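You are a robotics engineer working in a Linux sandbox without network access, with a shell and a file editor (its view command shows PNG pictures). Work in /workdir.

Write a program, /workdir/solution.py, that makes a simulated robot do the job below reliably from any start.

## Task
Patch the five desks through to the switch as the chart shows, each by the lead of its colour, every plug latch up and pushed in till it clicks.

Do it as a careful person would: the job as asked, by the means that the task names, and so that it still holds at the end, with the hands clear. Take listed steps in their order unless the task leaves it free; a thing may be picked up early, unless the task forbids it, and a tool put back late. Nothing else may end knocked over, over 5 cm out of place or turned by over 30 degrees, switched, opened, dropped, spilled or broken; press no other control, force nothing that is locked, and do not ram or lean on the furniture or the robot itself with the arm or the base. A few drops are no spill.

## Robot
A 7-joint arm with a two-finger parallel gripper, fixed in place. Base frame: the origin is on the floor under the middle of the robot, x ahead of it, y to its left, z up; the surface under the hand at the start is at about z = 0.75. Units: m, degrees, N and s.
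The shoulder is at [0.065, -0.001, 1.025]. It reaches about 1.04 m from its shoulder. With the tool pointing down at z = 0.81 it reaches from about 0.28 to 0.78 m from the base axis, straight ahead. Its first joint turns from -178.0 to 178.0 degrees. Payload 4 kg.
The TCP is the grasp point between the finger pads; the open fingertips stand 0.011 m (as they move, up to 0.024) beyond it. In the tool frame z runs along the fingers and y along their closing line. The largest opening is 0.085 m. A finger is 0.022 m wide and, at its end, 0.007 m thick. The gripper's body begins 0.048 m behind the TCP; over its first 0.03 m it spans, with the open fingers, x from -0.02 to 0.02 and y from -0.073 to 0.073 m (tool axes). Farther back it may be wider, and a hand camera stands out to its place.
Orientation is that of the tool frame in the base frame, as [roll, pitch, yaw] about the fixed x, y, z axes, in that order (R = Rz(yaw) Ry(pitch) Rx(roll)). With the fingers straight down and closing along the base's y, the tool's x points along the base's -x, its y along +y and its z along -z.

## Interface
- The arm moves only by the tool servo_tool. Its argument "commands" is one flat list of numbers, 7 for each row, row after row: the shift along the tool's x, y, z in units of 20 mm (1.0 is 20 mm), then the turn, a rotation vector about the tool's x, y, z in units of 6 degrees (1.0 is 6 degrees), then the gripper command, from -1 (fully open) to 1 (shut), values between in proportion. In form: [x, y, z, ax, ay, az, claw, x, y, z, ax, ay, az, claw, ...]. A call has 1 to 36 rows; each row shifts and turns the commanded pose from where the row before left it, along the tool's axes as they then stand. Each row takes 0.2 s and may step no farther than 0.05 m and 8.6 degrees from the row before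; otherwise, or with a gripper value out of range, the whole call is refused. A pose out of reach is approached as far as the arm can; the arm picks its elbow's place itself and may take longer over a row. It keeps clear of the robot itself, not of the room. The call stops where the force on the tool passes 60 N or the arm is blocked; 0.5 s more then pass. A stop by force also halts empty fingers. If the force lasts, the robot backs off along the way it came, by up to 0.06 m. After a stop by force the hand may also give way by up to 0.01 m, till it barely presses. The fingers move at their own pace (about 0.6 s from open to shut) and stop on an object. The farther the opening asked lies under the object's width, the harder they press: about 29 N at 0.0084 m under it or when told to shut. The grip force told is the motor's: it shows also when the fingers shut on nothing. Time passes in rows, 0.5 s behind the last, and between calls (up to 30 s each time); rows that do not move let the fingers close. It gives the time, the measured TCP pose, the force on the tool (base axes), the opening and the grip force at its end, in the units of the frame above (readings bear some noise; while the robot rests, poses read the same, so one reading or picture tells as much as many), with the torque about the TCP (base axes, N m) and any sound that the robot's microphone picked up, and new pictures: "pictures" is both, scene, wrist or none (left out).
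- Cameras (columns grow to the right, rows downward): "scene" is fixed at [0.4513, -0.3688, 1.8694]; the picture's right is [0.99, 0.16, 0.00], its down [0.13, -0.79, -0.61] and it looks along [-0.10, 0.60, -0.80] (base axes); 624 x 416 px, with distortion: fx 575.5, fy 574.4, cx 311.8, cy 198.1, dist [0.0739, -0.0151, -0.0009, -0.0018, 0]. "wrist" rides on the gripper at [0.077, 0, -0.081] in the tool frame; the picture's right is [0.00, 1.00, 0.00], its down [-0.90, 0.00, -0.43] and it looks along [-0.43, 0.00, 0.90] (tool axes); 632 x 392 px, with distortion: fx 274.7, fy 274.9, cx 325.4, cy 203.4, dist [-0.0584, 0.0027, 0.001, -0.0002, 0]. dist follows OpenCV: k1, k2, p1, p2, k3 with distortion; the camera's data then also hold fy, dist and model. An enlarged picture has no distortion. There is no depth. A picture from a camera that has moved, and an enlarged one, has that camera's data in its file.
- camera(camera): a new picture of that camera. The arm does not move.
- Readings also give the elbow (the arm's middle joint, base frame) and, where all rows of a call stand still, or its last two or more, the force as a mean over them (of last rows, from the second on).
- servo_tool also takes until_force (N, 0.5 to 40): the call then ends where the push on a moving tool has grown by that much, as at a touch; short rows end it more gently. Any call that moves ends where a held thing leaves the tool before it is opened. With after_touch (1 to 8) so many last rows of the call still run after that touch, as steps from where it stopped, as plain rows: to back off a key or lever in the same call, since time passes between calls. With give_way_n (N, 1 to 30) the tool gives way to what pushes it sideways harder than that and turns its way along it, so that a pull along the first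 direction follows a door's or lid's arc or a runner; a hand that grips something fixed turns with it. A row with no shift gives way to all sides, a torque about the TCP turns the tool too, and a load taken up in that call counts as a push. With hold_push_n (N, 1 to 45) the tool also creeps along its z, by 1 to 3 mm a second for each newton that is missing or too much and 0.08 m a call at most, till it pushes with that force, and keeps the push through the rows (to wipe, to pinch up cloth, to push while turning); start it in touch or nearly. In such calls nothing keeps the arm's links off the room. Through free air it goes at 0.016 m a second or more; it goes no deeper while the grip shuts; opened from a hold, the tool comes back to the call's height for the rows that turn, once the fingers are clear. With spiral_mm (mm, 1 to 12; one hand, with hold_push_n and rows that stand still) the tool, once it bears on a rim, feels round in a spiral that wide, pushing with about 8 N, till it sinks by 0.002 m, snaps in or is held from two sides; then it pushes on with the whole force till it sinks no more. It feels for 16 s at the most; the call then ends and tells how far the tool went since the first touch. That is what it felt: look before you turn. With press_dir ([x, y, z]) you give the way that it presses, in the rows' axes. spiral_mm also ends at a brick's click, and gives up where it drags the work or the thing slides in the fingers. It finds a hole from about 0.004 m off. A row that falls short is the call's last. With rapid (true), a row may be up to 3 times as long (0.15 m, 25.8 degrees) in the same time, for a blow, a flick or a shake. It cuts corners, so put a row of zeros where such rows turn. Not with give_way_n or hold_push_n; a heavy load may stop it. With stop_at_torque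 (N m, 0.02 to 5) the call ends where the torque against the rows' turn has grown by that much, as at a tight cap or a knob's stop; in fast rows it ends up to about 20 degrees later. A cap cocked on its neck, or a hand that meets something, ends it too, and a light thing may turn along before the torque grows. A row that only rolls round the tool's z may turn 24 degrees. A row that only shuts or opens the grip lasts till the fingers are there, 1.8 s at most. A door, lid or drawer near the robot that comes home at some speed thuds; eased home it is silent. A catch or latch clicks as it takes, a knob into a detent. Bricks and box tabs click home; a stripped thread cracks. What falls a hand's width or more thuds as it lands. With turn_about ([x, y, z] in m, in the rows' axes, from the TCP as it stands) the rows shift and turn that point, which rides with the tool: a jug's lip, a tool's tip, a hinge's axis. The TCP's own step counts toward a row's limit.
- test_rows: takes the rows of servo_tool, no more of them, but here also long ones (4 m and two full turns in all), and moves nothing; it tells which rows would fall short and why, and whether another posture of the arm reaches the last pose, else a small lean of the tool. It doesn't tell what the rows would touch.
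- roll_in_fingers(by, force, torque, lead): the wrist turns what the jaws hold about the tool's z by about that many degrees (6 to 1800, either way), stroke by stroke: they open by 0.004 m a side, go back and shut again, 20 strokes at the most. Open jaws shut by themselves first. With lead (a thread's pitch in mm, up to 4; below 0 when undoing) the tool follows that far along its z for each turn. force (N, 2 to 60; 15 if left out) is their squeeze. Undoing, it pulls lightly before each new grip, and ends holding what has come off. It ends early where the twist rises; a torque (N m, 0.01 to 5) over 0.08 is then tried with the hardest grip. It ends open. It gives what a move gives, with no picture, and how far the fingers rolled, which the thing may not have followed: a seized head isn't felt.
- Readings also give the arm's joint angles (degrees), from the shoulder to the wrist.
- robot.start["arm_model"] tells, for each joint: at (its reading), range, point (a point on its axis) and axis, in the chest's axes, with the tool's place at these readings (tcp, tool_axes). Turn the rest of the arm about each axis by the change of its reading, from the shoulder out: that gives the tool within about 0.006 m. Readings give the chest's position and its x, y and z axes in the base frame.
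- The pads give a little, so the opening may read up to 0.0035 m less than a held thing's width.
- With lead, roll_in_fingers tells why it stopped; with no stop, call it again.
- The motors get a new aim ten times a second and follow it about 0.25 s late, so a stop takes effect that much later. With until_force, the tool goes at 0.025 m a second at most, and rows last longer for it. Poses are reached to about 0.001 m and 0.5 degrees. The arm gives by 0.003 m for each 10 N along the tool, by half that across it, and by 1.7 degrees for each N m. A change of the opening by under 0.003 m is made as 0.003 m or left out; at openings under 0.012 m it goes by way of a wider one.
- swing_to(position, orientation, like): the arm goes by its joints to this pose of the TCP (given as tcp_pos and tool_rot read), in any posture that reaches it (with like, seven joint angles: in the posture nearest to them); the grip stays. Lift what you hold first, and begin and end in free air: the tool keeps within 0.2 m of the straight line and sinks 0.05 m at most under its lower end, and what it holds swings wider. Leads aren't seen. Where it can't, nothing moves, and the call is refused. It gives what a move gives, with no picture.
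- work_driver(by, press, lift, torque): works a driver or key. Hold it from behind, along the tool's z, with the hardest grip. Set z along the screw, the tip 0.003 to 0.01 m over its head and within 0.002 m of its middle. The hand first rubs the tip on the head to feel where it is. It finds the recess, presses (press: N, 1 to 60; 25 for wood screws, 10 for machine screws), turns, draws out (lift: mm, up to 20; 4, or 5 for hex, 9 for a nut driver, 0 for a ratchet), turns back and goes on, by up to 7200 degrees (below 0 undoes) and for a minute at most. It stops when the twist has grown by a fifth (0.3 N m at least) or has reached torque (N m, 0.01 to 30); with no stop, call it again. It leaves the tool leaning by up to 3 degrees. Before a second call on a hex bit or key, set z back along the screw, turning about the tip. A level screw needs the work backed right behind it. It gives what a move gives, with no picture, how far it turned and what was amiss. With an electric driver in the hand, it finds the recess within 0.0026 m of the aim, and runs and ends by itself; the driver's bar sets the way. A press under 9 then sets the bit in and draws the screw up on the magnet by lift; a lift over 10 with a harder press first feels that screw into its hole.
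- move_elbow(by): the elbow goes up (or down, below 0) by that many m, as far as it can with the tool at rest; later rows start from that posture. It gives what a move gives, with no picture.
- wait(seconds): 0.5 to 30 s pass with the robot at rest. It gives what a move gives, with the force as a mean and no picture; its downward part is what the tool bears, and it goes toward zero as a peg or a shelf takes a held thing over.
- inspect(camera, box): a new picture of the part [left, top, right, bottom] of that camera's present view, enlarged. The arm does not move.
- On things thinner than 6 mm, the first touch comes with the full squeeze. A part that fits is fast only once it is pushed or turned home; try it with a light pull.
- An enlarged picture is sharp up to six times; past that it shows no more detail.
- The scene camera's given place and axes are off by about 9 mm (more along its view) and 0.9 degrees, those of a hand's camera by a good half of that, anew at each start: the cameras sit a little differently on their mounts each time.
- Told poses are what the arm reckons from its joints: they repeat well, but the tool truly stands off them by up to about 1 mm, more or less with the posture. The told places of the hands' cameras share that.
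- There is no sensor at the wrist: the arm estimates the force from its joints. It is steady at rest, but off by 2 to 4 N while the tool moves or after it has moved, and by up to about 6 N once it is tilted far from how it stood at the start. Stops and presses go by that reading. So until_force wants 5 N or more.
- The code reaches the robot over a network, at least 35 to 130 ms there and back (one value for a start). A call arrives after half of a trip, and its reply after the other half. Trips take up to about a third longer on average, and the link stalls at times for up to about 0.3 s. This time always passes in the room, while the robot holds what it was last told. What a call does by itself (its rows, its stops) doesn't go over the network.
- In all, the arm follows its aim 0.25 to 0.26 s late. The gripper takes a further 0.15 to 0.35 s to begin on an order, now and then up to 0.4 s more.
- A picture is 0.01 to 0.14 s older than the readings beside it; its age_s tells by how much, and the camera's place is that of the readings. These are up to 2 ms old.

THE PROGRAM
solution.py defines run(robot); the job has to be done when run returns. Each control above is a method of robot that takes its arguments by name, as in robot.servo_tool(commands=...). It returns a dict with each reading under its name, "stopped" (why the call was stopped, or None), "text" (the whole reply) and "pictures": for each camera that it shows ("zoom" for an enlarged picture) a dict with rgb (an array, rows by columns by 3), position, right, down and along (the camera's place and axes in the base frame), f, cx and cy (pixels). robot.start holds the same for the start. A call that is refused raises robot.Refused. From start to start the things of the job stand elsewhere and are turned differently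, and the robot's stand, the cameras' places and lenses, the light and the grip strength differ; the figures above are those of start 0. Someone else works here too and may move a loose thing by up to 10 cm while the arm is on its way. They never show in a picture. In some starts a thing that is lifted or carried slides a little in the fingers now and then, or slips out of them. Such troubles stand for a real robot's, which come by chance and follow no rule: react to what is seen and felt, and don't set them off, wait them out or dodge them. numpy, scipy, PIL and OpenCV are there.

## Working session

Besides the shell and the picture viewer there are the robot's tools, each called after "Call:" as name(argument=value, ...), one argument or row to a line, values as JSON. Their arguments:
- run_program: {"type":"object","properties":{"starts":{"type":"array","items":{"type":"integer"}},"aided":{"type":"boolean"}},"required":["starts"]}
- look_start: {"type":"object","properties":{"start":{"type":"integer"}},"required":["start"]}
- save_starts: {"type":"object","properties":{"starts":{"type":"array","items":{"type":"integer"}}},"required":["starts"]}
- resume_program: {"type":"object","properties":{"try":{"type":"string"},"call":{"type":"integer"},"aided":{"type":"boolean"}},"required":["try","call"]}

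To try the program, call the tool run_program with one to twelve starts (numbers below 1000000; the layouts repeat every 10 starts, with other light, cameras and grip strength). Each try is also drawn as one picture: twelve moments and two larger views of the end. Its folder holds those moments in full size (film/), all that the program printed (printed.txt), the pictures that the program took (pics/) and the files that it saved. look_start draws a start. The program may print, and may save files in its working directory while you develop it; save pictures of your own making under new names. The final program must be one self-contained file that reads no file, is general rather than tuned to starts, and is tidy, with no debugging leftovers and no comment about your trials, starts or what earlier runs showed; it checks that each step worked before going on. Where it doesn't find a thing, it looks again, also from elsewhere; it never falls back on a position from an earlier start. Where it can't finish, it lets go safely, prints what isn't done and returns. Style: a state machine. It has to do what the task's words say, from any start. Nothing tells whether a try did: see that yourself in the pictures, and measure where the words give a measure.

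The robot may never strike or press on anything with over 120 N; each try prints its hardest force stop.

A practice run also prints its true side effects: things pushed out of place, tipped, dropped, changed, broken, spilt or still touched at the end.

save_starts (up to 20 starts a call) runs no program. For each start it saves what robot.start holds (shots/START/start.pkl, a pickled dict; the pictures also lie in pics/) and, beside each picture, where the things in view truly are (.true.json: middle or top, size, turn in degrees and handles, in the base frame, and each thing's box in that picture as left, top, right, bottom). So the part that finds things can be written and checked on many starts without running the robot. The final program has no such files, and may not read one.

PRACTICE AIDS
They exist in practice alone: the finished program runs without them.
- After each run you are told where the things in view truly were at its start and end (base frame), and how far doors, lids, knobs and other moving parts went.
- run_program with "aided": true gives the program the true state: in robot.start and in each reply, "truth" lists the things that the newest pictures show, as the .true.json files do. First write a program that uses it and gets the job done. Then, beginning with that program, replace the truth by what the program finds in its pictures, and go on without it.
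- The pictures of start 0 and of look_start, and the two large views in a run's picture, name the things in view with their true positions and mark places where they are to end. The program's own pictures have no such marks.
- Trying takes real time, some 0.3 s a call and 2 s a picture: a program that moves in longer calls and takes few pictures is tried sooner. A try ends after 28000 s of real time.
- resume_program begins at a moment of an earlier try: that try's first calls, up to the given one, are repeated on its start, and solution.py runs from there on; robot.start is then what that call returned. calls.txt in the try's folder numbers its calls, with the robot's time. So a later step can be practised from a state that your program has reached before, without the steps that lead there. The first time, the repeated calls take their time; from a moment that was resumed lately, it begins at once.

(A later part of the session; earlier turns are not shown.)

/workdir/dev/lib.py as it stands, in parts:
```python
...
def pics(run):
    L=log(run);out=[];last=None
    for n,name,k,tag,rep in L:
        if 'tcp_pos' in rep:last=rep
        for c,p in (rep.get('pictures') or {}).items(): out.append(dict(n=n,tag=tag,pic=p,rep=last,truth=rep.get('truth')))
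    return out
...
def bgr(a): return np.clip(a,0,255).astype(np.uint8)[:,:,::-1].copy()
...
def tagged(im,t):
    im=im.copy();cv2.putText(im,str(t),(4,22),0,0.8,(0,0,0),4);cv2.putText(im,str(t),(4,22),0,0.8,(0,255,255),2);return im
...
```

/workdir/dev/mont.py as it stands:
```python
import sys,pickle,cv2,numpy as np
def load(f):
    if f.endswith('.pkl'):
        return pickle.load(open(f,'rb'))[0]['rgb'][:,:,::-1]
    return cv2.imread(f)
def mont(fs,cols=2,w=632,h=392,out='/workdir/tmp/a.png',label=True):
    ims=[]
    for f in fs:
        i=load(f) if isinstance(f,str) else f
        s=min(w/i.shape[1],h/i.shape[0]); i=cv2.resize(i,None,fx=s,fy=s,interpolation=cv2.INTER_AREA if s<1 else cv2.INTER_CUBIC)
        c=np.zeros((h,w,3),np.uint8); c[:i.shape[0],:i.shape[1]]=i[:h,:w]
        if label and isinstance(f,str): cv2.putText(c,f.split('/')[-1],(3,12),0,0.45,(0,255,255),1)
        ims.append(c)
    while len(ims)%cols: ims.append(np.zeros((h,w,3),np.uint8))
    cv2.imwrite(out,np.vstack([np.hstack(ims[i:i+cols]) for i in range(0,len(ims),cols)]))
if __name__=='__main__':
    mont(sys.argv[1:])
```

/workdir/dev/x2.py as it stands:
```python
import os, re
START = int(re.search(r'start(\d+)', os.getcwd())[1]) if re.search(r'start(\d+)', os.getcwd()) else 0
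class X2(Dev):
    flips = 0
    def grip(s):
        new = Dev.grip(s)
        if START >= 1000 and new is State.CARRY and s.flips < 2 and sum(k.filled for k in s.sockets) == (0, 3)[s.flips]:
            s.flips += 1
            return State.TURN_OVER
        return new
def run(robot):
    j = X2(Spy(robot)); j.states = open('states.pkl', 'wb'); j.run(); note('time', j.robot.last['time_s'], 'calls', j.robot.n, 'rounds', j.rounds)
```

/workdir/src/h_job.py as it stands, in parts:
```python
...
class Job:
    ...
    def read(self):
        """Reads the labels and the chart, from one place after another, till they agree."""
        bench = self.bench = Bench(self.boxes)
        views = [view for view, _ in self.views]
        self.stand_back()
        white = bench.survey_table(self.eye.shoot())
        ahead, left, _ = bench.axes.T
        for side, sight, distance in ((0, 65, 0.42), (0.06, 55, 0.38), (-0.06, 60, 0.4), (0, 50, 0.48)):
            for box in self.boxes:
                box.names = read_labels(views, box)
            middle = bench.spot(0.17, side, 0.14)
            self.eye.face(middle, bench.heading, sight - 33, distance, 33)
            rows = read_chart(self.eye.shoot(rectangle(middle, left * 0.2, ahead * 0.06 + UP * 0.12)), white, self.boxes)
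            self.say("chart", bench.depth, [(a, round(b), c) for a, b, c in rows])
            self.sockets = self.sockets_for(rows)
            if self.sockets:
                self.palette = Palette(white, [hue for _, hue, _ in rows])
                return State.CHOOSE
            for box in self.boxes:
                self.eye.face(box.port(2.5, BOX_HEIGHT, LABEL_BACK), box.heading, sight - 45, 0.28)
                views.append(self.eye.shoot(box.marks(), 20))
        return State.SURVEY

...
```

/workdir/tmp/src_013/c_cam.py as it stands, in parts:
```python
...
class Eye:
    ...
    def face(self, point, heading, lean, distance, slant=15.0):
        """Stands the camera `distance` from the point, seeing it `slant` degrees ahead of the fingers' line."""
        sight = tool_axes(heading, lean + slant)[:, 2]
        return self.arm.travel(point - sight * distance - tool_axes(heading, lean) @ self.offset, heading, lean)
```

Call:
run_program(
  starts=[40,41,42,43,44,45,46,47,48,49,1003,1008],
  aided=true,
)

```text
start 40: the program ran to its end; ended at 204 s after 132 calls; force stops 0; side effects: none; picture: runs/014_start40/film.png
truly, at the start (base frame, m): yellow patch lead middle [0.587, 0.305, 0.753]; yellow plug middle [0.453, 0.385, 0.756], turned 62.0 degrees; yellow plug middle [0.472, 0.422, 0.756], turned 62.0 degrees; blue patch lead middle [0.447, 0.111, 0.753]; blue plug middle [0.34, 0.232, 0.756], turned 34.0 degrees; blue plug middle [0.375, 0.255, 0.756], turned 34.0 degrees; red patch lead middle [0.26, 0.569, 0.753]; red plug middle [0.363, 0.444, 0.756], turned -133.0 degrees; red plug middle [0.392, 0.475, 0.756], turned -133.0 degrees; green patch lead middle [0.116, 0.514, 0.753]; green plug middle [0.257, 0.434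, 0.756], turned -112.0 degrees; green plug middle [0.272, 0.473, 0.756], turned -112.0 degrees; orange patch lead middle [0.147, 0.363, 0.752]; orange plug middle [0.287, 0.282, 0.756], turned -113.0 degrees; orange plug middle [0.303, 0.321, 0.756], turned -113.0 degrees
truly, at the end (base frame, m): yellow patch lead middle [0.587, 0.305, 0.753]; yellow plug middle [0.453, 0.385, 0.756], turned 62.0 degrees; yellow plug middle [0.472, 0.422, 0.756], turned 62.0 degrees; blue patch lead middle [0.447, 0.111, 0.753]; blue plug middle [0.34, 0.232, 0.756], turned 34.0 degrees; blue plug middle [0.375, 0.255, 0.756], turned 34.0 degrees; red patch lead middle [0.26, 0.569, 0.753]; red plug middle [0.363, 0.444, 0.756], turned -133.0 degrees; red plug middle [0.392, 0.475, 0.756], turned -133.0 degrees; green patch lead middle [0.116, 0.514, 0.753]; green plug middle [0.272, 0.473, 0.756], turned -112.0 degrees; orange patch lead middle [0.147, 0.363, 0.752]; orange plug middle [0.287, 0.282, 0.756], turned -113.0 degrees; patch chart middle [0.615, 0.625, 0.883], turned -45.0 degrees
Not done: the boxes or the chart could not be made out.

start 41: the program ran to its end; ended at 190 s after 127 calls; force stops 0; side effects: none; picture: runs/014_start41/film.png
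truly, at the start (base frame, m): yellow patch lead middle [0.483, 0.253, 0.754]; yellow plug middle [0.414, 0.399, 0.756], turned 16.0 degrees; yellow plug middle [0.454, 0.41, 0.756], turned 16.0 degrees; blue patch lead middle [0.61, 0.191, 0.753]; blue plug middle [0.484, 0.293, 0.756], turned 44.0 degrees; blue plug middle [0.514, 0.322, 0.756], turned 44.0 degrees; red patch lead middle [0.318, 0.61, 0.754]; red plug middle [0.416, 0.478, 0.756], turned -143.0 degrees; red plug middle [0.44, 0.51, 0.756], turned -135.0 degrees; green patch lead middle [0.246, 0.644, 0.754]; green plug middle [0.28, 0.49, 0.756], turned -155.0 degrees; green plug middle [0.347, 0.511, 0.756], turned -141.0 degrees; orange patch lead middle [0.226, 0.466, 0.753]; orange plug middle [0.292, 0.318, 0.756], turned -149.0 degrees; orange plug middle [0.327, 0.34, 0.756], turned -148.0 degrees
truly, at the end (base frame, m): yellow patch lead middle [0.483, 0.253, 0.754]; yellow plug middle [0.414, 0.399, 0.756], turned 16.0 degrees; yellow plug middle [0.454, 0.41, 0.756], turned 16.0 degrees; blue patch lead middle [0.61, 0.191, 0.753]; blue plug middle [0.484, 0.293, 0.756], turned 44.0 degrees; blue plug middle [0.514, 0.322, 0.756], turned 44.0 degrees; red patch lead middle [0.318, 0.61, 0.754]; red plug middle [0.416, 0.478, 0.756], turned -143.0 degrees; red plug middle [0.44, 0.51, 0.756], turned -135.0 degrees; green patch lead middle [0.246, 0.644, 0.754]; green plug middle [0.28, 0.49, 0.756], turned -155.0 degrees; green plug middle [0.347, 0.511, 0.756], turned -141.0 degrees; orange patch lead middle [0.226, 0.466, 0.753]; orange plug middle [0.292, 0.318, 0.756], turned -149.0 degrees; orange plug middle [0.327, 0.34, 0.756], turned -148.0 degrees; patch chart middle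 [0.682, 0.622, 0.883], turned -46.0 degrees
Not done: the boxes or the chart could not be made out.

start 42: the program ran to its end; ended at 195 s after 128 calls; force stops 0; side effects: none; picture: runs/014_start42/film.png
truly, at the start (base frame, m): yellow patch lead middle [0.67, 0.162, 0.754]; yellow plug middle [0.58, 0.294, 0.756], turned 25.0 degrees; yellow plug middle [0.604, 0.31, 0.756], turned 33.0 degrees; blue patch lead middle [0.577, 0.153, 0.754]; blue plug middle [0.429, 0.2, 0.756], turned 57.0 degrees; blue plug middle [0.436, 0.244, 0.756], turned 62.0 degrees; red patch lead middle [0.224, 0.513, 0.755]; red plug middle [0.362, 0.427, 0.756], turned -112.0 degrees; red plug middle [0.378, 0.467, 0.757], turned -115.0 degrees; green patch lead middle [0.252, 0.547, 0.753]; green plug middle [0.269, 0.382, 0.756], turned -165.0 degrees; green plug middle [0.337, 0.408, 0.758], turned -161.0 degrees; orange patch lead middle [0.163, 0.35, 0.752]; orange plug middle [0.294, 0.256, 0.756], turned -118.0 degrees; orange plug middle [0.314, 0.293, 0.756], turned -118.0 degrees
truly, at the end (base frame, m): yellow patch lead middle [0.67, 0.162, 0.754]; yellow plug middle [0.58, 0.294, 0.756], turned 25.0 degrees; yellow plug middle [0.604, 0.31, 0.756], turned 33.0 degrees; blue patch lead middle [0.577, 0.153, 0.754]; blue plug middle [0.429, 0.2, 0.756], turned 57.0 degrees; blue plug middle [0.436, 0.244, 0.756], turned 62.0 degrees; red patch lead middle [0.224, 0.513, 0.755]; red plug middle [0.362, 0.427, 0.756], turned -112.0 degrees; red plug middle [0.378, 0.467, 0.757], turned -115.0 degrees; green patch lead middle [0.252, 0.547, 0.753]; green plug middle [0.337, 0.408, 0.758], turned -161.0 degrees; orange patch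 lead middle [0.163, 0.35, 0.752]; orange plug middle [0.294, 0.256, 0.756], turned -118.0 degrees; orange plug middle [0.314, 0.293, 0.756], turned -118.0 degrees; patch chart middle [0.672, 0.562, 0.883], turned -45.0 degrees
Not done: the boxes or the chart could not be made out.

start 43: the program ran to its end; ended at 201 s after 132 calls; force stops 0; side effects: none; picture: runs/014_start43/film.png
truly, at the start (base frame, m): yellow patch lead middle [0.553, 0.195, 0.753]; yellow plug middle [0.417, 0.283, 0.756], turned 50.0 degrees; yellow plug middle [0.444, 0.315, 0.756], turned 50.0 degrees; blue patch lead middle [0.434, 0.209, 0.753]; blue plug middle [0.287, 0.254, 0.756], turned 80.0 degrees; blue plug middle [0.294, 0.295, 0.756], turned 80.0 degrees; red patch lead middle [0.166, 0.67, 0.753]; red plug middle [0.233, 0.539, 0.756], turned -169.0 degrees; red plug middle [0.274, 0.547, 0.756], turned -169.0 degrees; green patch lead middle [0.168, 0.513, 0.753]; green plug middle [0.263, 0.382, 0.756], turned -137.0 degrees; green plug middle [0.293, 0.411, 0.756], turned -137.0 degrees; orange patch lead middle [0.067, 0.356, 0.749]; orange plug middle [0.214, 0.291, 0.756], turned -107.0 degrees; orange plug middle [0.226, 0.331, 0.756], turned -107.0 degrees
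truly, at the end (base frame, m): yellow patch lead middle [0.553, 0.195, 0.753]; yellow plug middle [0.417, 0.283, 0.756], turned 50.0 degrees; yellow plug middle [0.444, 0.315, 0.756], turned 50.0 degrees; blue patch lead middle [0.434, 0.209, 0.753]; blue plug middle [0.287, 0.254, 0.756], turned 80.0 degrees; blue plug middle [0.294, 0.295, 0.756], turned 80.0 degrees; red patch lead middle [0.166, 0.67, 0.753]; red plug middle [0.233, 0.539, 0.756], turned -169.0 degrees; red plug middle [0.274, 0.547, 0.756], turned -169.0 degrees; green patch lead middle [0.168, 0.513, 0.753]; green plug middle [0.263, 0.382, 0.756], turned -137.0 degrees; green plug middle [0.293, 0.411, 0.756], turned -137.0 degrees; orange patch lead middle [0.067, 0.356, 0.749]; orange plug middle [0.214, 0.291, 0.756], turned -107.0 degrees; orange plug middle [0.226, 0.331, 0.756], turned -107.0 degrees; patch chart middle [0.567, 0.595, 0.883], turned -46.0 degrees
Not done: the boxes or the chart could not be made out.

start 44: the program ran to its end; ended at 193 s after 130 calls; force stops 0; side effects: none; picture: runs/014_start44/film.png
truly, at the start (base frame, m): yellow patch lead middle [0.635, 0.203, 0.753]; yellow plug middle [0.49, 0.276, 0.756], turned 56.0 degrees; yellow plug middle [0.514, 0.311, 0.756], turned 56.0 degrees; blue patch lead middle [0.571, 0.059, 0.753]; blue plug middle [0.461, 0.178, 0.756], turned 35.0 degrees; blue plug middle [0.495, 0.202, 0.756], turned 35.0 degrees; red patch lead middle [0.252, 0.555, 0.753]; red plug middle [0.362, 0.436, 0.756], turned -130.0 degrees; red plug middle [0.389, 0.468, 0.756], turned -130.0 degrees; green patch lead middle [0.301, 0.451, 0.753]; green plug middle [0.39, 0.334, 0.756], turned -159.0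 degrees; green plug middle [0.429, 0.349, 0.756], turned -159.0 degrees; orange patch lead middle [0.232, 0.377, 0.753]; orange plug middle [0.34, 0.257, 0.756], turned -130.0 degrees; orange plug middle [0.367, 0.289, 0.756], turned -130.0 degrees
truly, at the end (base frame, m): yellow patch lead middle [0.635, 0.203, 0.753]; yellow plug middle [0.49, 0.276, 0.756], turned 56.0 degrees; yellow plug middle [0.514, 0.311, 0.756], turned 56.0 degrees; blue patch lead middle [0.571, 0.059, 0.753]; blue plug middle [0.461, 0.178, 0.756], turned 35.0 degrees; blue plug middle [0.495, 0.202, 0.756], turned 35.0 degrees; red patch lead middle [0.252, 0.555, 0.753]; red plug middle [0.362, 0.436, 0.756], turned -130.0 degrees; red plug middle [0.389, 0.468, 0.756], turned -130.0 degrees; green patch lead middle [0.301, 0.451, 0.753]; green plug middle [0.39, 0.334, 0.756], turned -159.0 degrees; green plug middle [0.429, 0.349, 0.756], turned -159.0 degrees; orange patch lead middle [0.232, 0.377, 0.753]; orange plug middle [0.34, 0.257, 0.756], turned -130.0 degrees; orange plug middle [0.367, 0.289, 0.756], turned -130.0 degrees; patch chart middle [0.665, 0.572, 0.883], turned -45.0 degrees
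Not done: the boxes or the chart could not be made out.

start 45: the program ran to its end; ended at 195 s after 128 calls; force stops 0; side effects: none; picture: runs/014_start45/film.png
truly, at the start (base frame, m): yellow patch lead middle [0.603, -0.126, 0.753]; yellow plug middle [0.546, 0.02, 0.756], turned 24.0 degrees; yellow plug middle [0.584, 0.037, 0.756], turned 24.0 degrees; blue patch lead middle [0.37, -0.124, 0.752]; blue plug middle [0.434, 0.024, 0.756], turned -31.0 degrees; blue plug middle [0.47, 0.003, 0.756], turned -31.0 degrees; red patch lead middle [0.632, 0.365, 0.753]; red plug middle [0.608, 0.21, 0.756], turned 169.0 degrees; red plug middle [0.649, 0.202, 0.756], turned 169.0 degrees; green patch lead middle [0.475, 0.395, 0.754]; green plug middle [0.472, 0.235, 0.756], turned -175.0 degrees; green plug middle [0.499, 0.234, 0.756], turned -178.0 degrees; orange patch lead middle [0.427, 0.279, 0.753]; orange plug middle [0.399, 0.116, 0.756], turned 177.0 degrees; orange plug middle [0.441, 0.122, 0.756], turned 176.0 degrees
truly, at the end (base frame, m): yellow patch lead middle [0.603, -0.126, 0.753]; yellow plug middle [0.546, 0.02, 0.756], turned 24.0 degrees; yellow plug middle [0.584, 0.037, 0.756], turned 24.0 degrees; blue patch lead middle [0.37, -0.124, 0.752]; blue plug middle [0.434, 0.024, 0.756], turned -31.0 degrees; blue plug middle [0.47, 0.003, 0.756], turned -31.0 degrees; red patch lead middle [0.632, 0.365, 0.753]; red plug middle [0.608, 0.21, 0.756], turned 169.0 degrees; red plug middle [0.649, 0.202, 0.756], turned 169.0 degrees; green patch lead middle [0.475, 0.395, 0.754]; green plug middle [0.472, 0.235, 0.756], turned -175.0 degrees; green plug middle [0.499, 0.234, 0.756], turned -178.0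 degrees; orange patch lead middle [0.427, 0.279, 0.753]; orange plug middle [0.399, 0.116, 0.756], turned 177.0 degrees; orange plug middle [0.441, 0.122, 0.756], turned 176.0 degrees; patch chart middle [0.875, 0.084, 0.883], turned -90.0 degrees
Not done: the boxes or the chart could not be made out.

start 46: the program ran to its end; ended at 188 s after 132 calls; force stops 0; side effects: none; picture: runs/014_start46/film.png
truly, at the start (base frame, m): yellow patch lead middle [0.563, 0.216, 0.753]; yellow plug middle [0.451, 0.333, 0.756], turned 36.0 degrees; yellow plug middle [0.485, 0.358, 0.756], turned 36.0 degrees; blue patch lead middle [0.427, 0.118, 0.753]; blue plug middle [0.285, 0.196, 0.756], turned 54.0 degrees; blue plug middle [0.31, 0.23, 0.756], turned 54.0 degrees; red patch lead middle [0.245, 0.482, 0.753]; red plug middle [0.376, 0.382, 0.756], turned -108.0 degrees; red plug middle [0.389, 0.422, 0.756], turned -108.0 degrees; green patch lead middle [0.097, 0.541, 0.754]; green plug middle [0.158, 0.399, 0.756], turned -136.0 degrees; green plug middle [0.225, 0.428, 0.756], turned -137.0 degrees; orange patch lead middle [0.151, 0.429, 0.753]; orange plug middle [0.258, 0.309, 0.756], turned -128.0 degrees; orange plug middle [0.286, 0.34, 0.756], turned -132.0 degrees
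truly, at the end (base frame, m): yellow patch lead middle [0.563, 0.216, 0.753]; yellow plug middle [0.451, 0.333, 0.756], turned 36.0 degrees; yellow plug middle [0.485, 0.358, 0.756], turned 36.0 degrees; blue patch lead middle [0.427, 0.118, 0.753]; blue plug middle [0.285, 0.196, 0.756], turned 54.0 degrees; blue plug middle [0.31, 0.23, 0.756], turned 54.0 degrees; red patch lead middle [0.245, 0.482, 0.753]; red plug middle [0.376, 0.382, 0.756], turned -108.0 degrees; red plug middle [0.389, 0.422, 0.756], turned -108.0 degrees; green patch lead middle [0.097, 0.541, 0.754]; green plug middle [0.158, 0.399, 0.756], turned -136.0 degrees; green plug middle [0.225, 0.428, 0.756], turned -137.0 degrees; orange patch lead middle [0.151, 0.429, 0.753]; orange plug middle [0.258, 0.309, 0.756], turned -128.0 degrees; orange plug middle [0.286, 0.34, 0.756], turned -132.0 degrees; patch chart middle [0.594, 0.572, 0.883], turned -45.0 degrees
Not done: the boxes or the chart could not be made out.

start 47: the program ran to its end; ended at 193 s after 131 calls; force stops 0; side effects: none; picture: runs/014_start47/film.png
truly, at the start (base frame, m): yellow patch lead middle [0.537, 0.365, 0.753]; yellow plug middle [0.403, 0.443, 0.756], turned 65.0 degrees; yellow plug middle [0.421, 0.481, 0.756], turned 65.0 degrees; blue patch lead middle [0.356, 0.221, 0.753]; blue plug middle [0.247, 0.341, 0.756], turned 35.0 degrees; blue plug middle [0.282, 0.365, 0.756], turned 35.0 degrees; red patch lead middle [0.162, 0.746, 0.753]; red plug middle [0.233, 0.607, 0.756], turned -156.0 degrees; red plug middle [0.272, 0.624, 0.756], turned -156.0 degrees; green patch lead middle [0.148, 0.579, 0.753]; green plug middle [0.229, 0.439, 0.756], turned -142.0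 degrees; green plug middle [0.262, 0.465, 0.756], turned -142.0 degrees; orange patch lead middle [0.001, 0.623, 0.753]; orange plug middle [0.082, 0.483, 0.756], turned -143.0 degrees; orange plug middle [0.115, 0.509, 0.756], turned -143.0 degrees
truly, at the end (base frame, m): yellow patch lead middle [0.537, 0.365, 0.753]; yellow plug middle [0.403, 0.443, 0.756], turned 65.0 degrees; yellow plug middle [0.421, 0.481, 0.756], turned 65.0 degrees; blue patch lead middle [0.356, 0.221, 0.753]; blue plug middle [0.247, 0.341, 0.756], turned 35.0 degrees; blue plug middle [0.282, 0.365, 0.756], turned 35.0 degrees; red patch lead middle [0.162, 0.746, 0.753]; red plug middle [0.233, 0.607, 0.756], turned -156.0 degrees; red plug middle [0.272, 0.624, 0.756], turned -156.0 degrees; green patch lead middle [0.148, 0.579, 0.753]; green plug middle [0.229, 0.439, 0.756], turned -142.0 degrees; green plug middle [0.262, 0.465, 0.756], turned -142.0 degrees; orange patch lead middle [0.001, 0.623, 0.753]; orange plug middle [0.082, 0.483, 0.756], turned -143.0 degrees; orange plug middle [0.115, 0.509, 0.756], turned -143.0 degrees; patch chart middle [0.524, 0.713, 0.883], turned -45.0 degrees
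Not done: the boxes or the chart could not be made out.

start 48: the program ran to its end; ended at 193 s after 128 calls; force stops 0; side effects: none; picture: runs/014_start48/film.png
truly, at the start (base frame, m): yellow patch lead middle [0.625, 0.266, 0.753]; yellow plug middle [0.486, 0.336, 0.756], turned 67.0 degrees; yellow plug middle [0.503, 0.375, 0.756], turned 67.0 degrees; blue patch lead middle [0.41, 0.187, 0.753]; blue plug middle [0.309, 0.313, 0.756], turned 31.0 degrees; blue plug middle [0.345, 0.335, 0.756], turned 31.0 degrees; red patch lead middle [0.238, 0.582, 0.754]; red plug middle [0.365, 0.48, 0.756], turned -122.0 degrees; red plug middle [0.385, 0.516, 0.756], turned -123.0 degrees; green patch lead middle [0.227, 0.583, 0.755]; green plug middle [0.261, 0.429, 0.756], turned -151.0 degrees; green plug middle [0.308, 0.438, 0.756], turned -160.0 degrees; orange patch lead middle [0.095, 0.501, 0.753]; orange plug middle [0.188, 0.37, 0.756], turned -137.0 degrees; orange plug middle [0.219, 0.398, 0.756], turned -137.0 degrees
truly, at the end (base frame, m): yellow patch lead middle [0.625, 0.266, 0.753]; yellow plug middle [0.486, 0.336, 0.756], turned 67.0 degrees; yellow plug middle [0.503, 0.375, 0.756], turned 67.0 degrees; blue patch lead middle [0.41, 0.187, 0.753]; blue plug middle [0.309, 0.313, 0.756], turned 31.0 degrees; blue plug middle [0.345, 0.335, 0.756], turned 31.0 degrees; red patch lead middle [0.238, 0.582, 0.754]; red plug middle [0.365, 0.48, 0.756], turned -122.0 degrees; red plug middle [0.385, 0.516, 0.756], turned -123.0 degrees; green patch lead middle [0.227, 0.583, 0.755]; green plug middle [0.261, 0.429, 0.756], turned -151.0 degrees; green plug middle [0.308, 0.438, 0.756], turned -160.0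 degrees; orange patch lead middle [0.095, 0.501, 0.753]; orange plug middle [0.188, 0.37, 0.756], turned -137.0 degrees; orange plug middle [0.219, 0.398, 0.756], turned -137.0 degrees; patch chart middle [0.594, 0.643, 0.883], turned -45.0 degrees
Not done: the boxes or the chart could not be made out.

start 49: the program ran to its end; ended at 195 s after 128 calls; force stops 0; side effects: none; picture: runs/014_start49/film.png
truly, at the start (base frame, m): yellow patch lead middle [0.625, -0.08, 0.753]; yellow plug middle [0.57, 0.064, 0.756], turned 28.0 degrees; yellow plug middle [0.608, 0.084, 0.756], turned 28.0 degrees; blue patch lead middle [0.35, -0.108, 0.75]; blue plug middle [0.407, 0.044, 0.756], turned -28.0 degrees; blue plug middle [0.444, 0.024, 0.756], turned -28.0 degrees; red patch lead middle [0.64, 0.338, 0.753]; red plug middle [0.607, 0.187, 0.756], turned 161.0 degrees; red plug middle [0.647, 0.174, 0.756], turned 161.0 degrees; green patch lead middle [0.503, 0.298, 0.753]; green plug middle [0.499, 0.136, 0.756], turned -174.0 degrees; green plug middle [0.541, 0.141, 0.756], turned -174.0 degrees; orange patch lead middle [0.421, 0.335, 0.753]; orange plug middle [0.419, 0.174, 0.756], turned -173.0 degrees; orange plug middle [0.461, 0.179, 0.756], turned -173.0 degrees
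truly, at the end (base frame, m): yellow patch lead middle [0.625, -0.08, 0.753]; yellow plug middle [0.57, 0.064, 0.756], turned 28.0 degrees; yellow plug middle [0.608, 0.084, 0.756], turned 28.0 degrees; blue patch lead middle [0.35, -0.108, 0.75]; blue plug middle [0.407, 0.044, 0.756], turned -28.0 degrees; blue plug middle [0.444, 0.024, 0.756], turned -28.0 degrees; red patch lead middle [0.64, 0.338, 0.753]; red plug middle [0.607, 0.187, 0.756], turned 161.0 degrees; red plug middle [0.647, 0.174, 0.756], turned 161.0 degrees; green patch lead middle [0.503, 0.298, 0.753]; green plug middle [0.499, 0.136, 0.756], turned -174.0 degrees; green plug middle [0.541, 0.141, 0.756], turned -174.0 degrees; orange patch lead middle [0.421, 0.335, 0.753]; orange plug middle [0.419, 0.174, 0.756], turned -173.0 degrees; orange plug middle [0.461, 0.179, 0.756], turned -173.0 degrees; patch chart middle [0.875, 0.084, 0.883], turned -90.0 degrees
Not done: the boxes or the chart could not be made out.

start 1003: the program ran to its end; ended at 199 s after 130 calls; force stops 0; side effects: none; picture: runs/014_start1003/film.png
truly, at the start (base frame, m): yellow patch lead middle [0.553, 0.195, 0.753]; yellow plug middle [0.417, 0.283, 0.756], turned 50.0 degrees; yellow plug middle [0.444, 0.315, 0.756], turned 50.0 degrees; blue patch lead middle [0.434, 0.209, 0.753]; blue plug middle [0.287, 0.254, 0.756], turned 80.0 degrees; blue plug middle [0.294, 0.295, 0.756], turned 80.0 degrees; red patch lead middle [0.166, 0.67, 0.753]; red plug middle [0.233, 0.539, 0.756], turned -169.0 degrees; red plug middle [0.274, 0.547, 0.756], turned -169.0 degrees; green patch lead middle [0.168, 0.513, 0.753]; green plug middle [0.263, 0.382, 0.756], turned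 -137.0 degrees; green plug middle [0.293, 0.411, 0.756], turned -137.0 degrees; orange patch lead middle [0.067, 0.356, 0.749]; orange plug middle [0.214, 0.291, 0.756], turned -107.0 degrees; orange plug middle [0.226, 0.331, 0.756], turned -107.0 degrees; patch chart middle [0.567, 0.595, 0.883], turned -46.0 degrees
truly, at the end (base frame, m): yellow patch lead middle [0.553, 0.195, 0.753]; yellow plug middle [0.417, 0.283, 0.756], turned 50.0 degrees; yellow plug middle [0.444, 0.315, 0.756], turned 50.0 degrees; blue patch lead middle [0.434, 0.209, 0.753]; blue plug middle [0.287, 0.254, 0.756], turned 80.0 degrees; blue plug middle [0.294, 0.295, 0.756], turned 80.0 degrees; red patch lead middle [0.166, 0.67, 0.753]; red plug middle [0.233, 0.539, 0.756], turned -169.0 degrees; red plug middle [0.274, 0.547, 0.756], turned -169.0 degrees; green patch lead middle [0.168, 0.513, 0.753]; green plug middle [0.263, 0.382, 0.756], turned -137.0 degrees; green plug middle [0.293, 0.411, 0.756], turned -137.0 degrees; orange patch lead middle [0.067, 0.356, 0.749]; orange plug middle [0.214, 0.291, 0.756], turned -107.0 degrees; orange plug middle [0.226, 0.331, 0.756], turned -107.0 degrees; patch chart middle [0.567, 0.595, 0.883], turned -46.0 degrees
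Not done: the boxes or the chart could not be made out.

start 1008: the program ran to its end; ended at 192 s after 134 calls; force stops 0; side effects: none; picture: runs/014_start1008/film.png
truly, at the start (base frame, m): yellow patch lead middle [0.625, 0.266, 0.753]; yellow plug middle [0.486, 0.336, 0.756], turned 67.0 degrees; yellow plug middle [0.503, 0.375, 0.756], turned 67.0 degrees; blue patch lead middle [0.41, 0.187, 0.753]; blue plug middle [0.309, 0.313, 0.756], turned 31.0 degrees; blue plug middle [0.345, 0.335, 0.756], turned 31.0 degrees; red patch lead middle [0.239, 0.582, 0.754]; red plug middle [0.365, 0.48, 0.756], turned -122.0 degrees; red plug middle [0.385, 0.515, 0.756], turned -123.0 degrees; green patch lead middle [0.227, 0.583, 0.755]; green plug middle [0.261, 0.43, 0.756], turned -151.0 degrees; green plug middle [0.307, 0.438, 0.756], turned -159.0 degrees; orange patch lead middle [0.095, 0.501, 0.753]; orange plug middle [0.188, 0.37, 0.756], turned -137.0 degrees; orange plug middle [0.219, 0.398, 0.756], turned -137.0 degrees
truly, at the end (base frame, m): yellow patch lead middle [0.625, 0.266, 0.753]; yellow plug middle [0.486, 0.336, 0.756], turned 67.0 degrees; yellow plug middle [0.503, 0.375, 0.756], turned 67.0 degrees; blue patch lead middle [0.41, 0.187, 0.753]; blue plug middle [0.309, 0.313, 0.756], turned 31.0 degrees; blue plug middle [0.345, 0.335, 0.756], turned 31.0 degrees; red patch lead middle [0.239, 0.582, 0.754]; red plug middle [0.365, 0.48, 0.756], turned -122.0 degrees; red plug middle [0.385, 0.515, 0.756], turned -123.0 degrees; green patch lead middle [0.227, 0.583, 0.755]; green plug middle [0.261, 0.43, 0.756], turned -151.0 degrees; green plug middle [0.307, 0.438, 0.756], turned -159.0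 degrees; orange patch lead middle [0.095, 0.501, 0.753]; orange plug middle [0.188, 0.37, 0.756], turned -137.0 degrees; orange plug middle [0.219, 0.398, 0.756], turned -137.0 degrees; patch chart middle [0.594, 0.643, 0.883], turned -45.0 degrees
Not done: the boxes or the chart could not be made out.
```

```bash
cd /workdir && head -12 runs/014_start40/notes.txt | cut -c1-200; cat > dev/t3.py <<'E'
exec(open('/workdir/dev/lib.py').read())
P=[p for p in pics(sys.argv[1]) if p['tag']=='READ']
mont([tagged(bgr(p['pic']['rgb']),p['n']) for p in P[:6]],3,500,310)
E
python3 dev/t3.py 014_start40
```

```text
    [20] calibrated [24, 24] 0.0987
    [24] chart 0.3180 [(None, 49, None), (None, 219, None), (None, 3, None)]
    [30] chart 0.3180 []
    [36] chart 0.3180 []
    [42] chart 0.3180 [(None, 49, None), (None, 219, None), (None, 3, None)]
    [46] READ -> SURVEY
    [65] calibrated [24, 24] 0.0883
    [69] chart 0.3180 [(None, 49, None), (None, 219, None), (None, 2, None)]
    [75] chart 0.3180 []
    [81] chart 0.3180 []
    [87] chart 0.3180 [(None, 49, None), (None, 218, None), (None, 3, None)]
    [91] READ -> SURVEY
```

View /workdir/tmp/a.png

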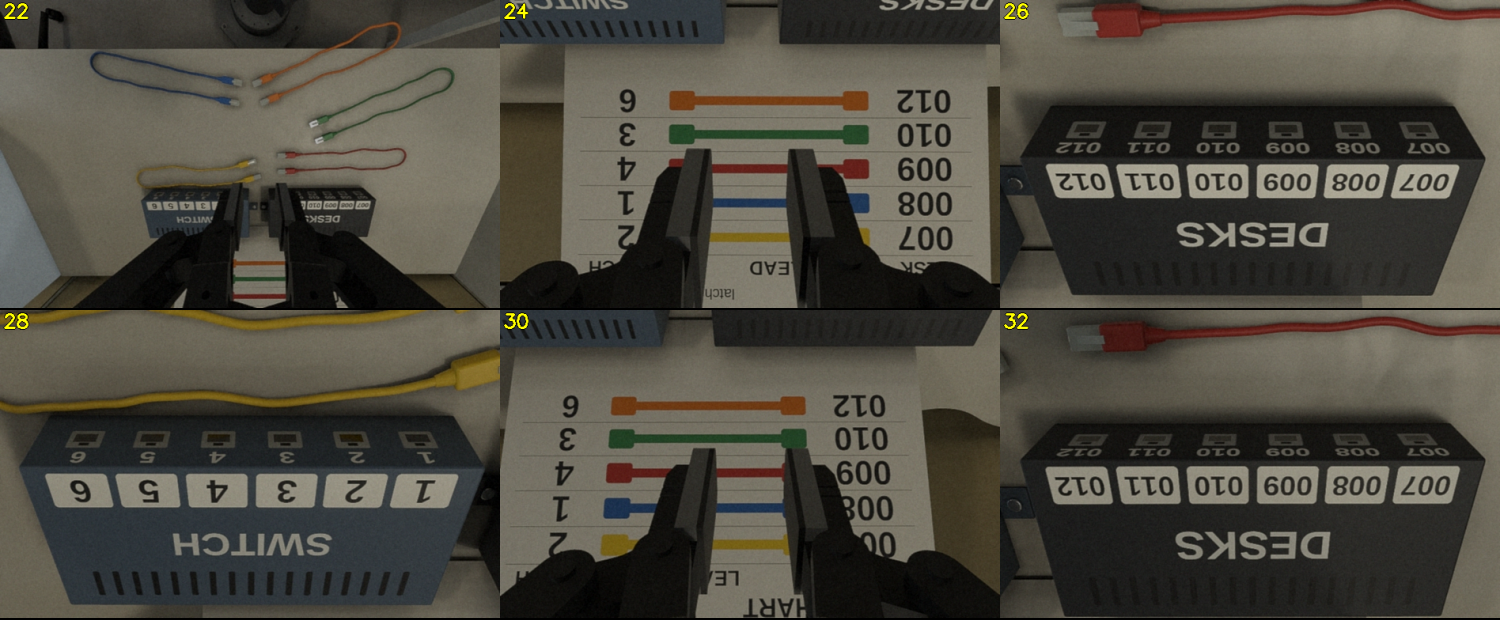

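```bash
cd /workdir && grep -n -A16 "def read(self)" tmp/src_013/h_job.py | cut -c1-170
```

```text
110:    def read(self):
111-        """Reads the labels and the chart, from one place after another, till they agree."""
112-        views = [view for view, _ in self.views]
113-        self.arm.travel(self.spot(-0.165, 0, 0.35), self.heading)
114-        white = table_colour(self.eye.shoot(), self.boxes)
115-        ahead, left, _ = self.boxes[0].axes.T
116-        for side, lean, distance in ((0, 50, 0.42), (0.06, 40, 0.38), (-0.06, 45, 0.4), (0, 35, 0.48)):
117-            for box in self.boxes:
118-                box.names = read_labels(views, box)
119-            middle = self.spot(0.17, side, 0.14)
120-            self.eye.face(middle, self.heading, lean, distance)
121-            rows = read_chart(self.eye.shoot(rectangle(middle, left * 0.2, ahead * 0.06 + UP * 0.12)), white, self.boxes)
122-            self.say("chart", [(a, round(b), c) for a, b, c in rows])
123-            self.sockets = self.sockets_for(rows)
124-            if self.sockets:
125-                self.palette = Palette(white, [hue for _, hue, _ in rows])
126-                return State.CHOOSE
```

```bash
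cd /workdir && python3 - <<'P'
s=open('src/h_job.py').read()
s=s.replace("for side, sight, distance in ((0, 65, 0.42), (0.06, 55, 0.38), (-0.06, 60, 0.4), (0, 50, 0.48)):","for side, lean, distance in ((0, 40, 0.42), (0.03, 50, 0.42), (-0.06, 45, 0.4), (0, 35, 0.48)):")
s=s.replace("self.eye.face(middle, bench.heading, sight - 33, distance, 33)","self.eye.face(middle, bench.heading, lean, distance)")
s=s.replace("box.heading, sight - 45, 0.28)","box.heading, lean - 30, 0.28)")
open('src/h_job.py','w').write(s)
P
./build.sh dev/hook.py dev/trace.py dev/x2.py; rm -rf runs/014_*/log*.pkl
```

```text
(no output)
```

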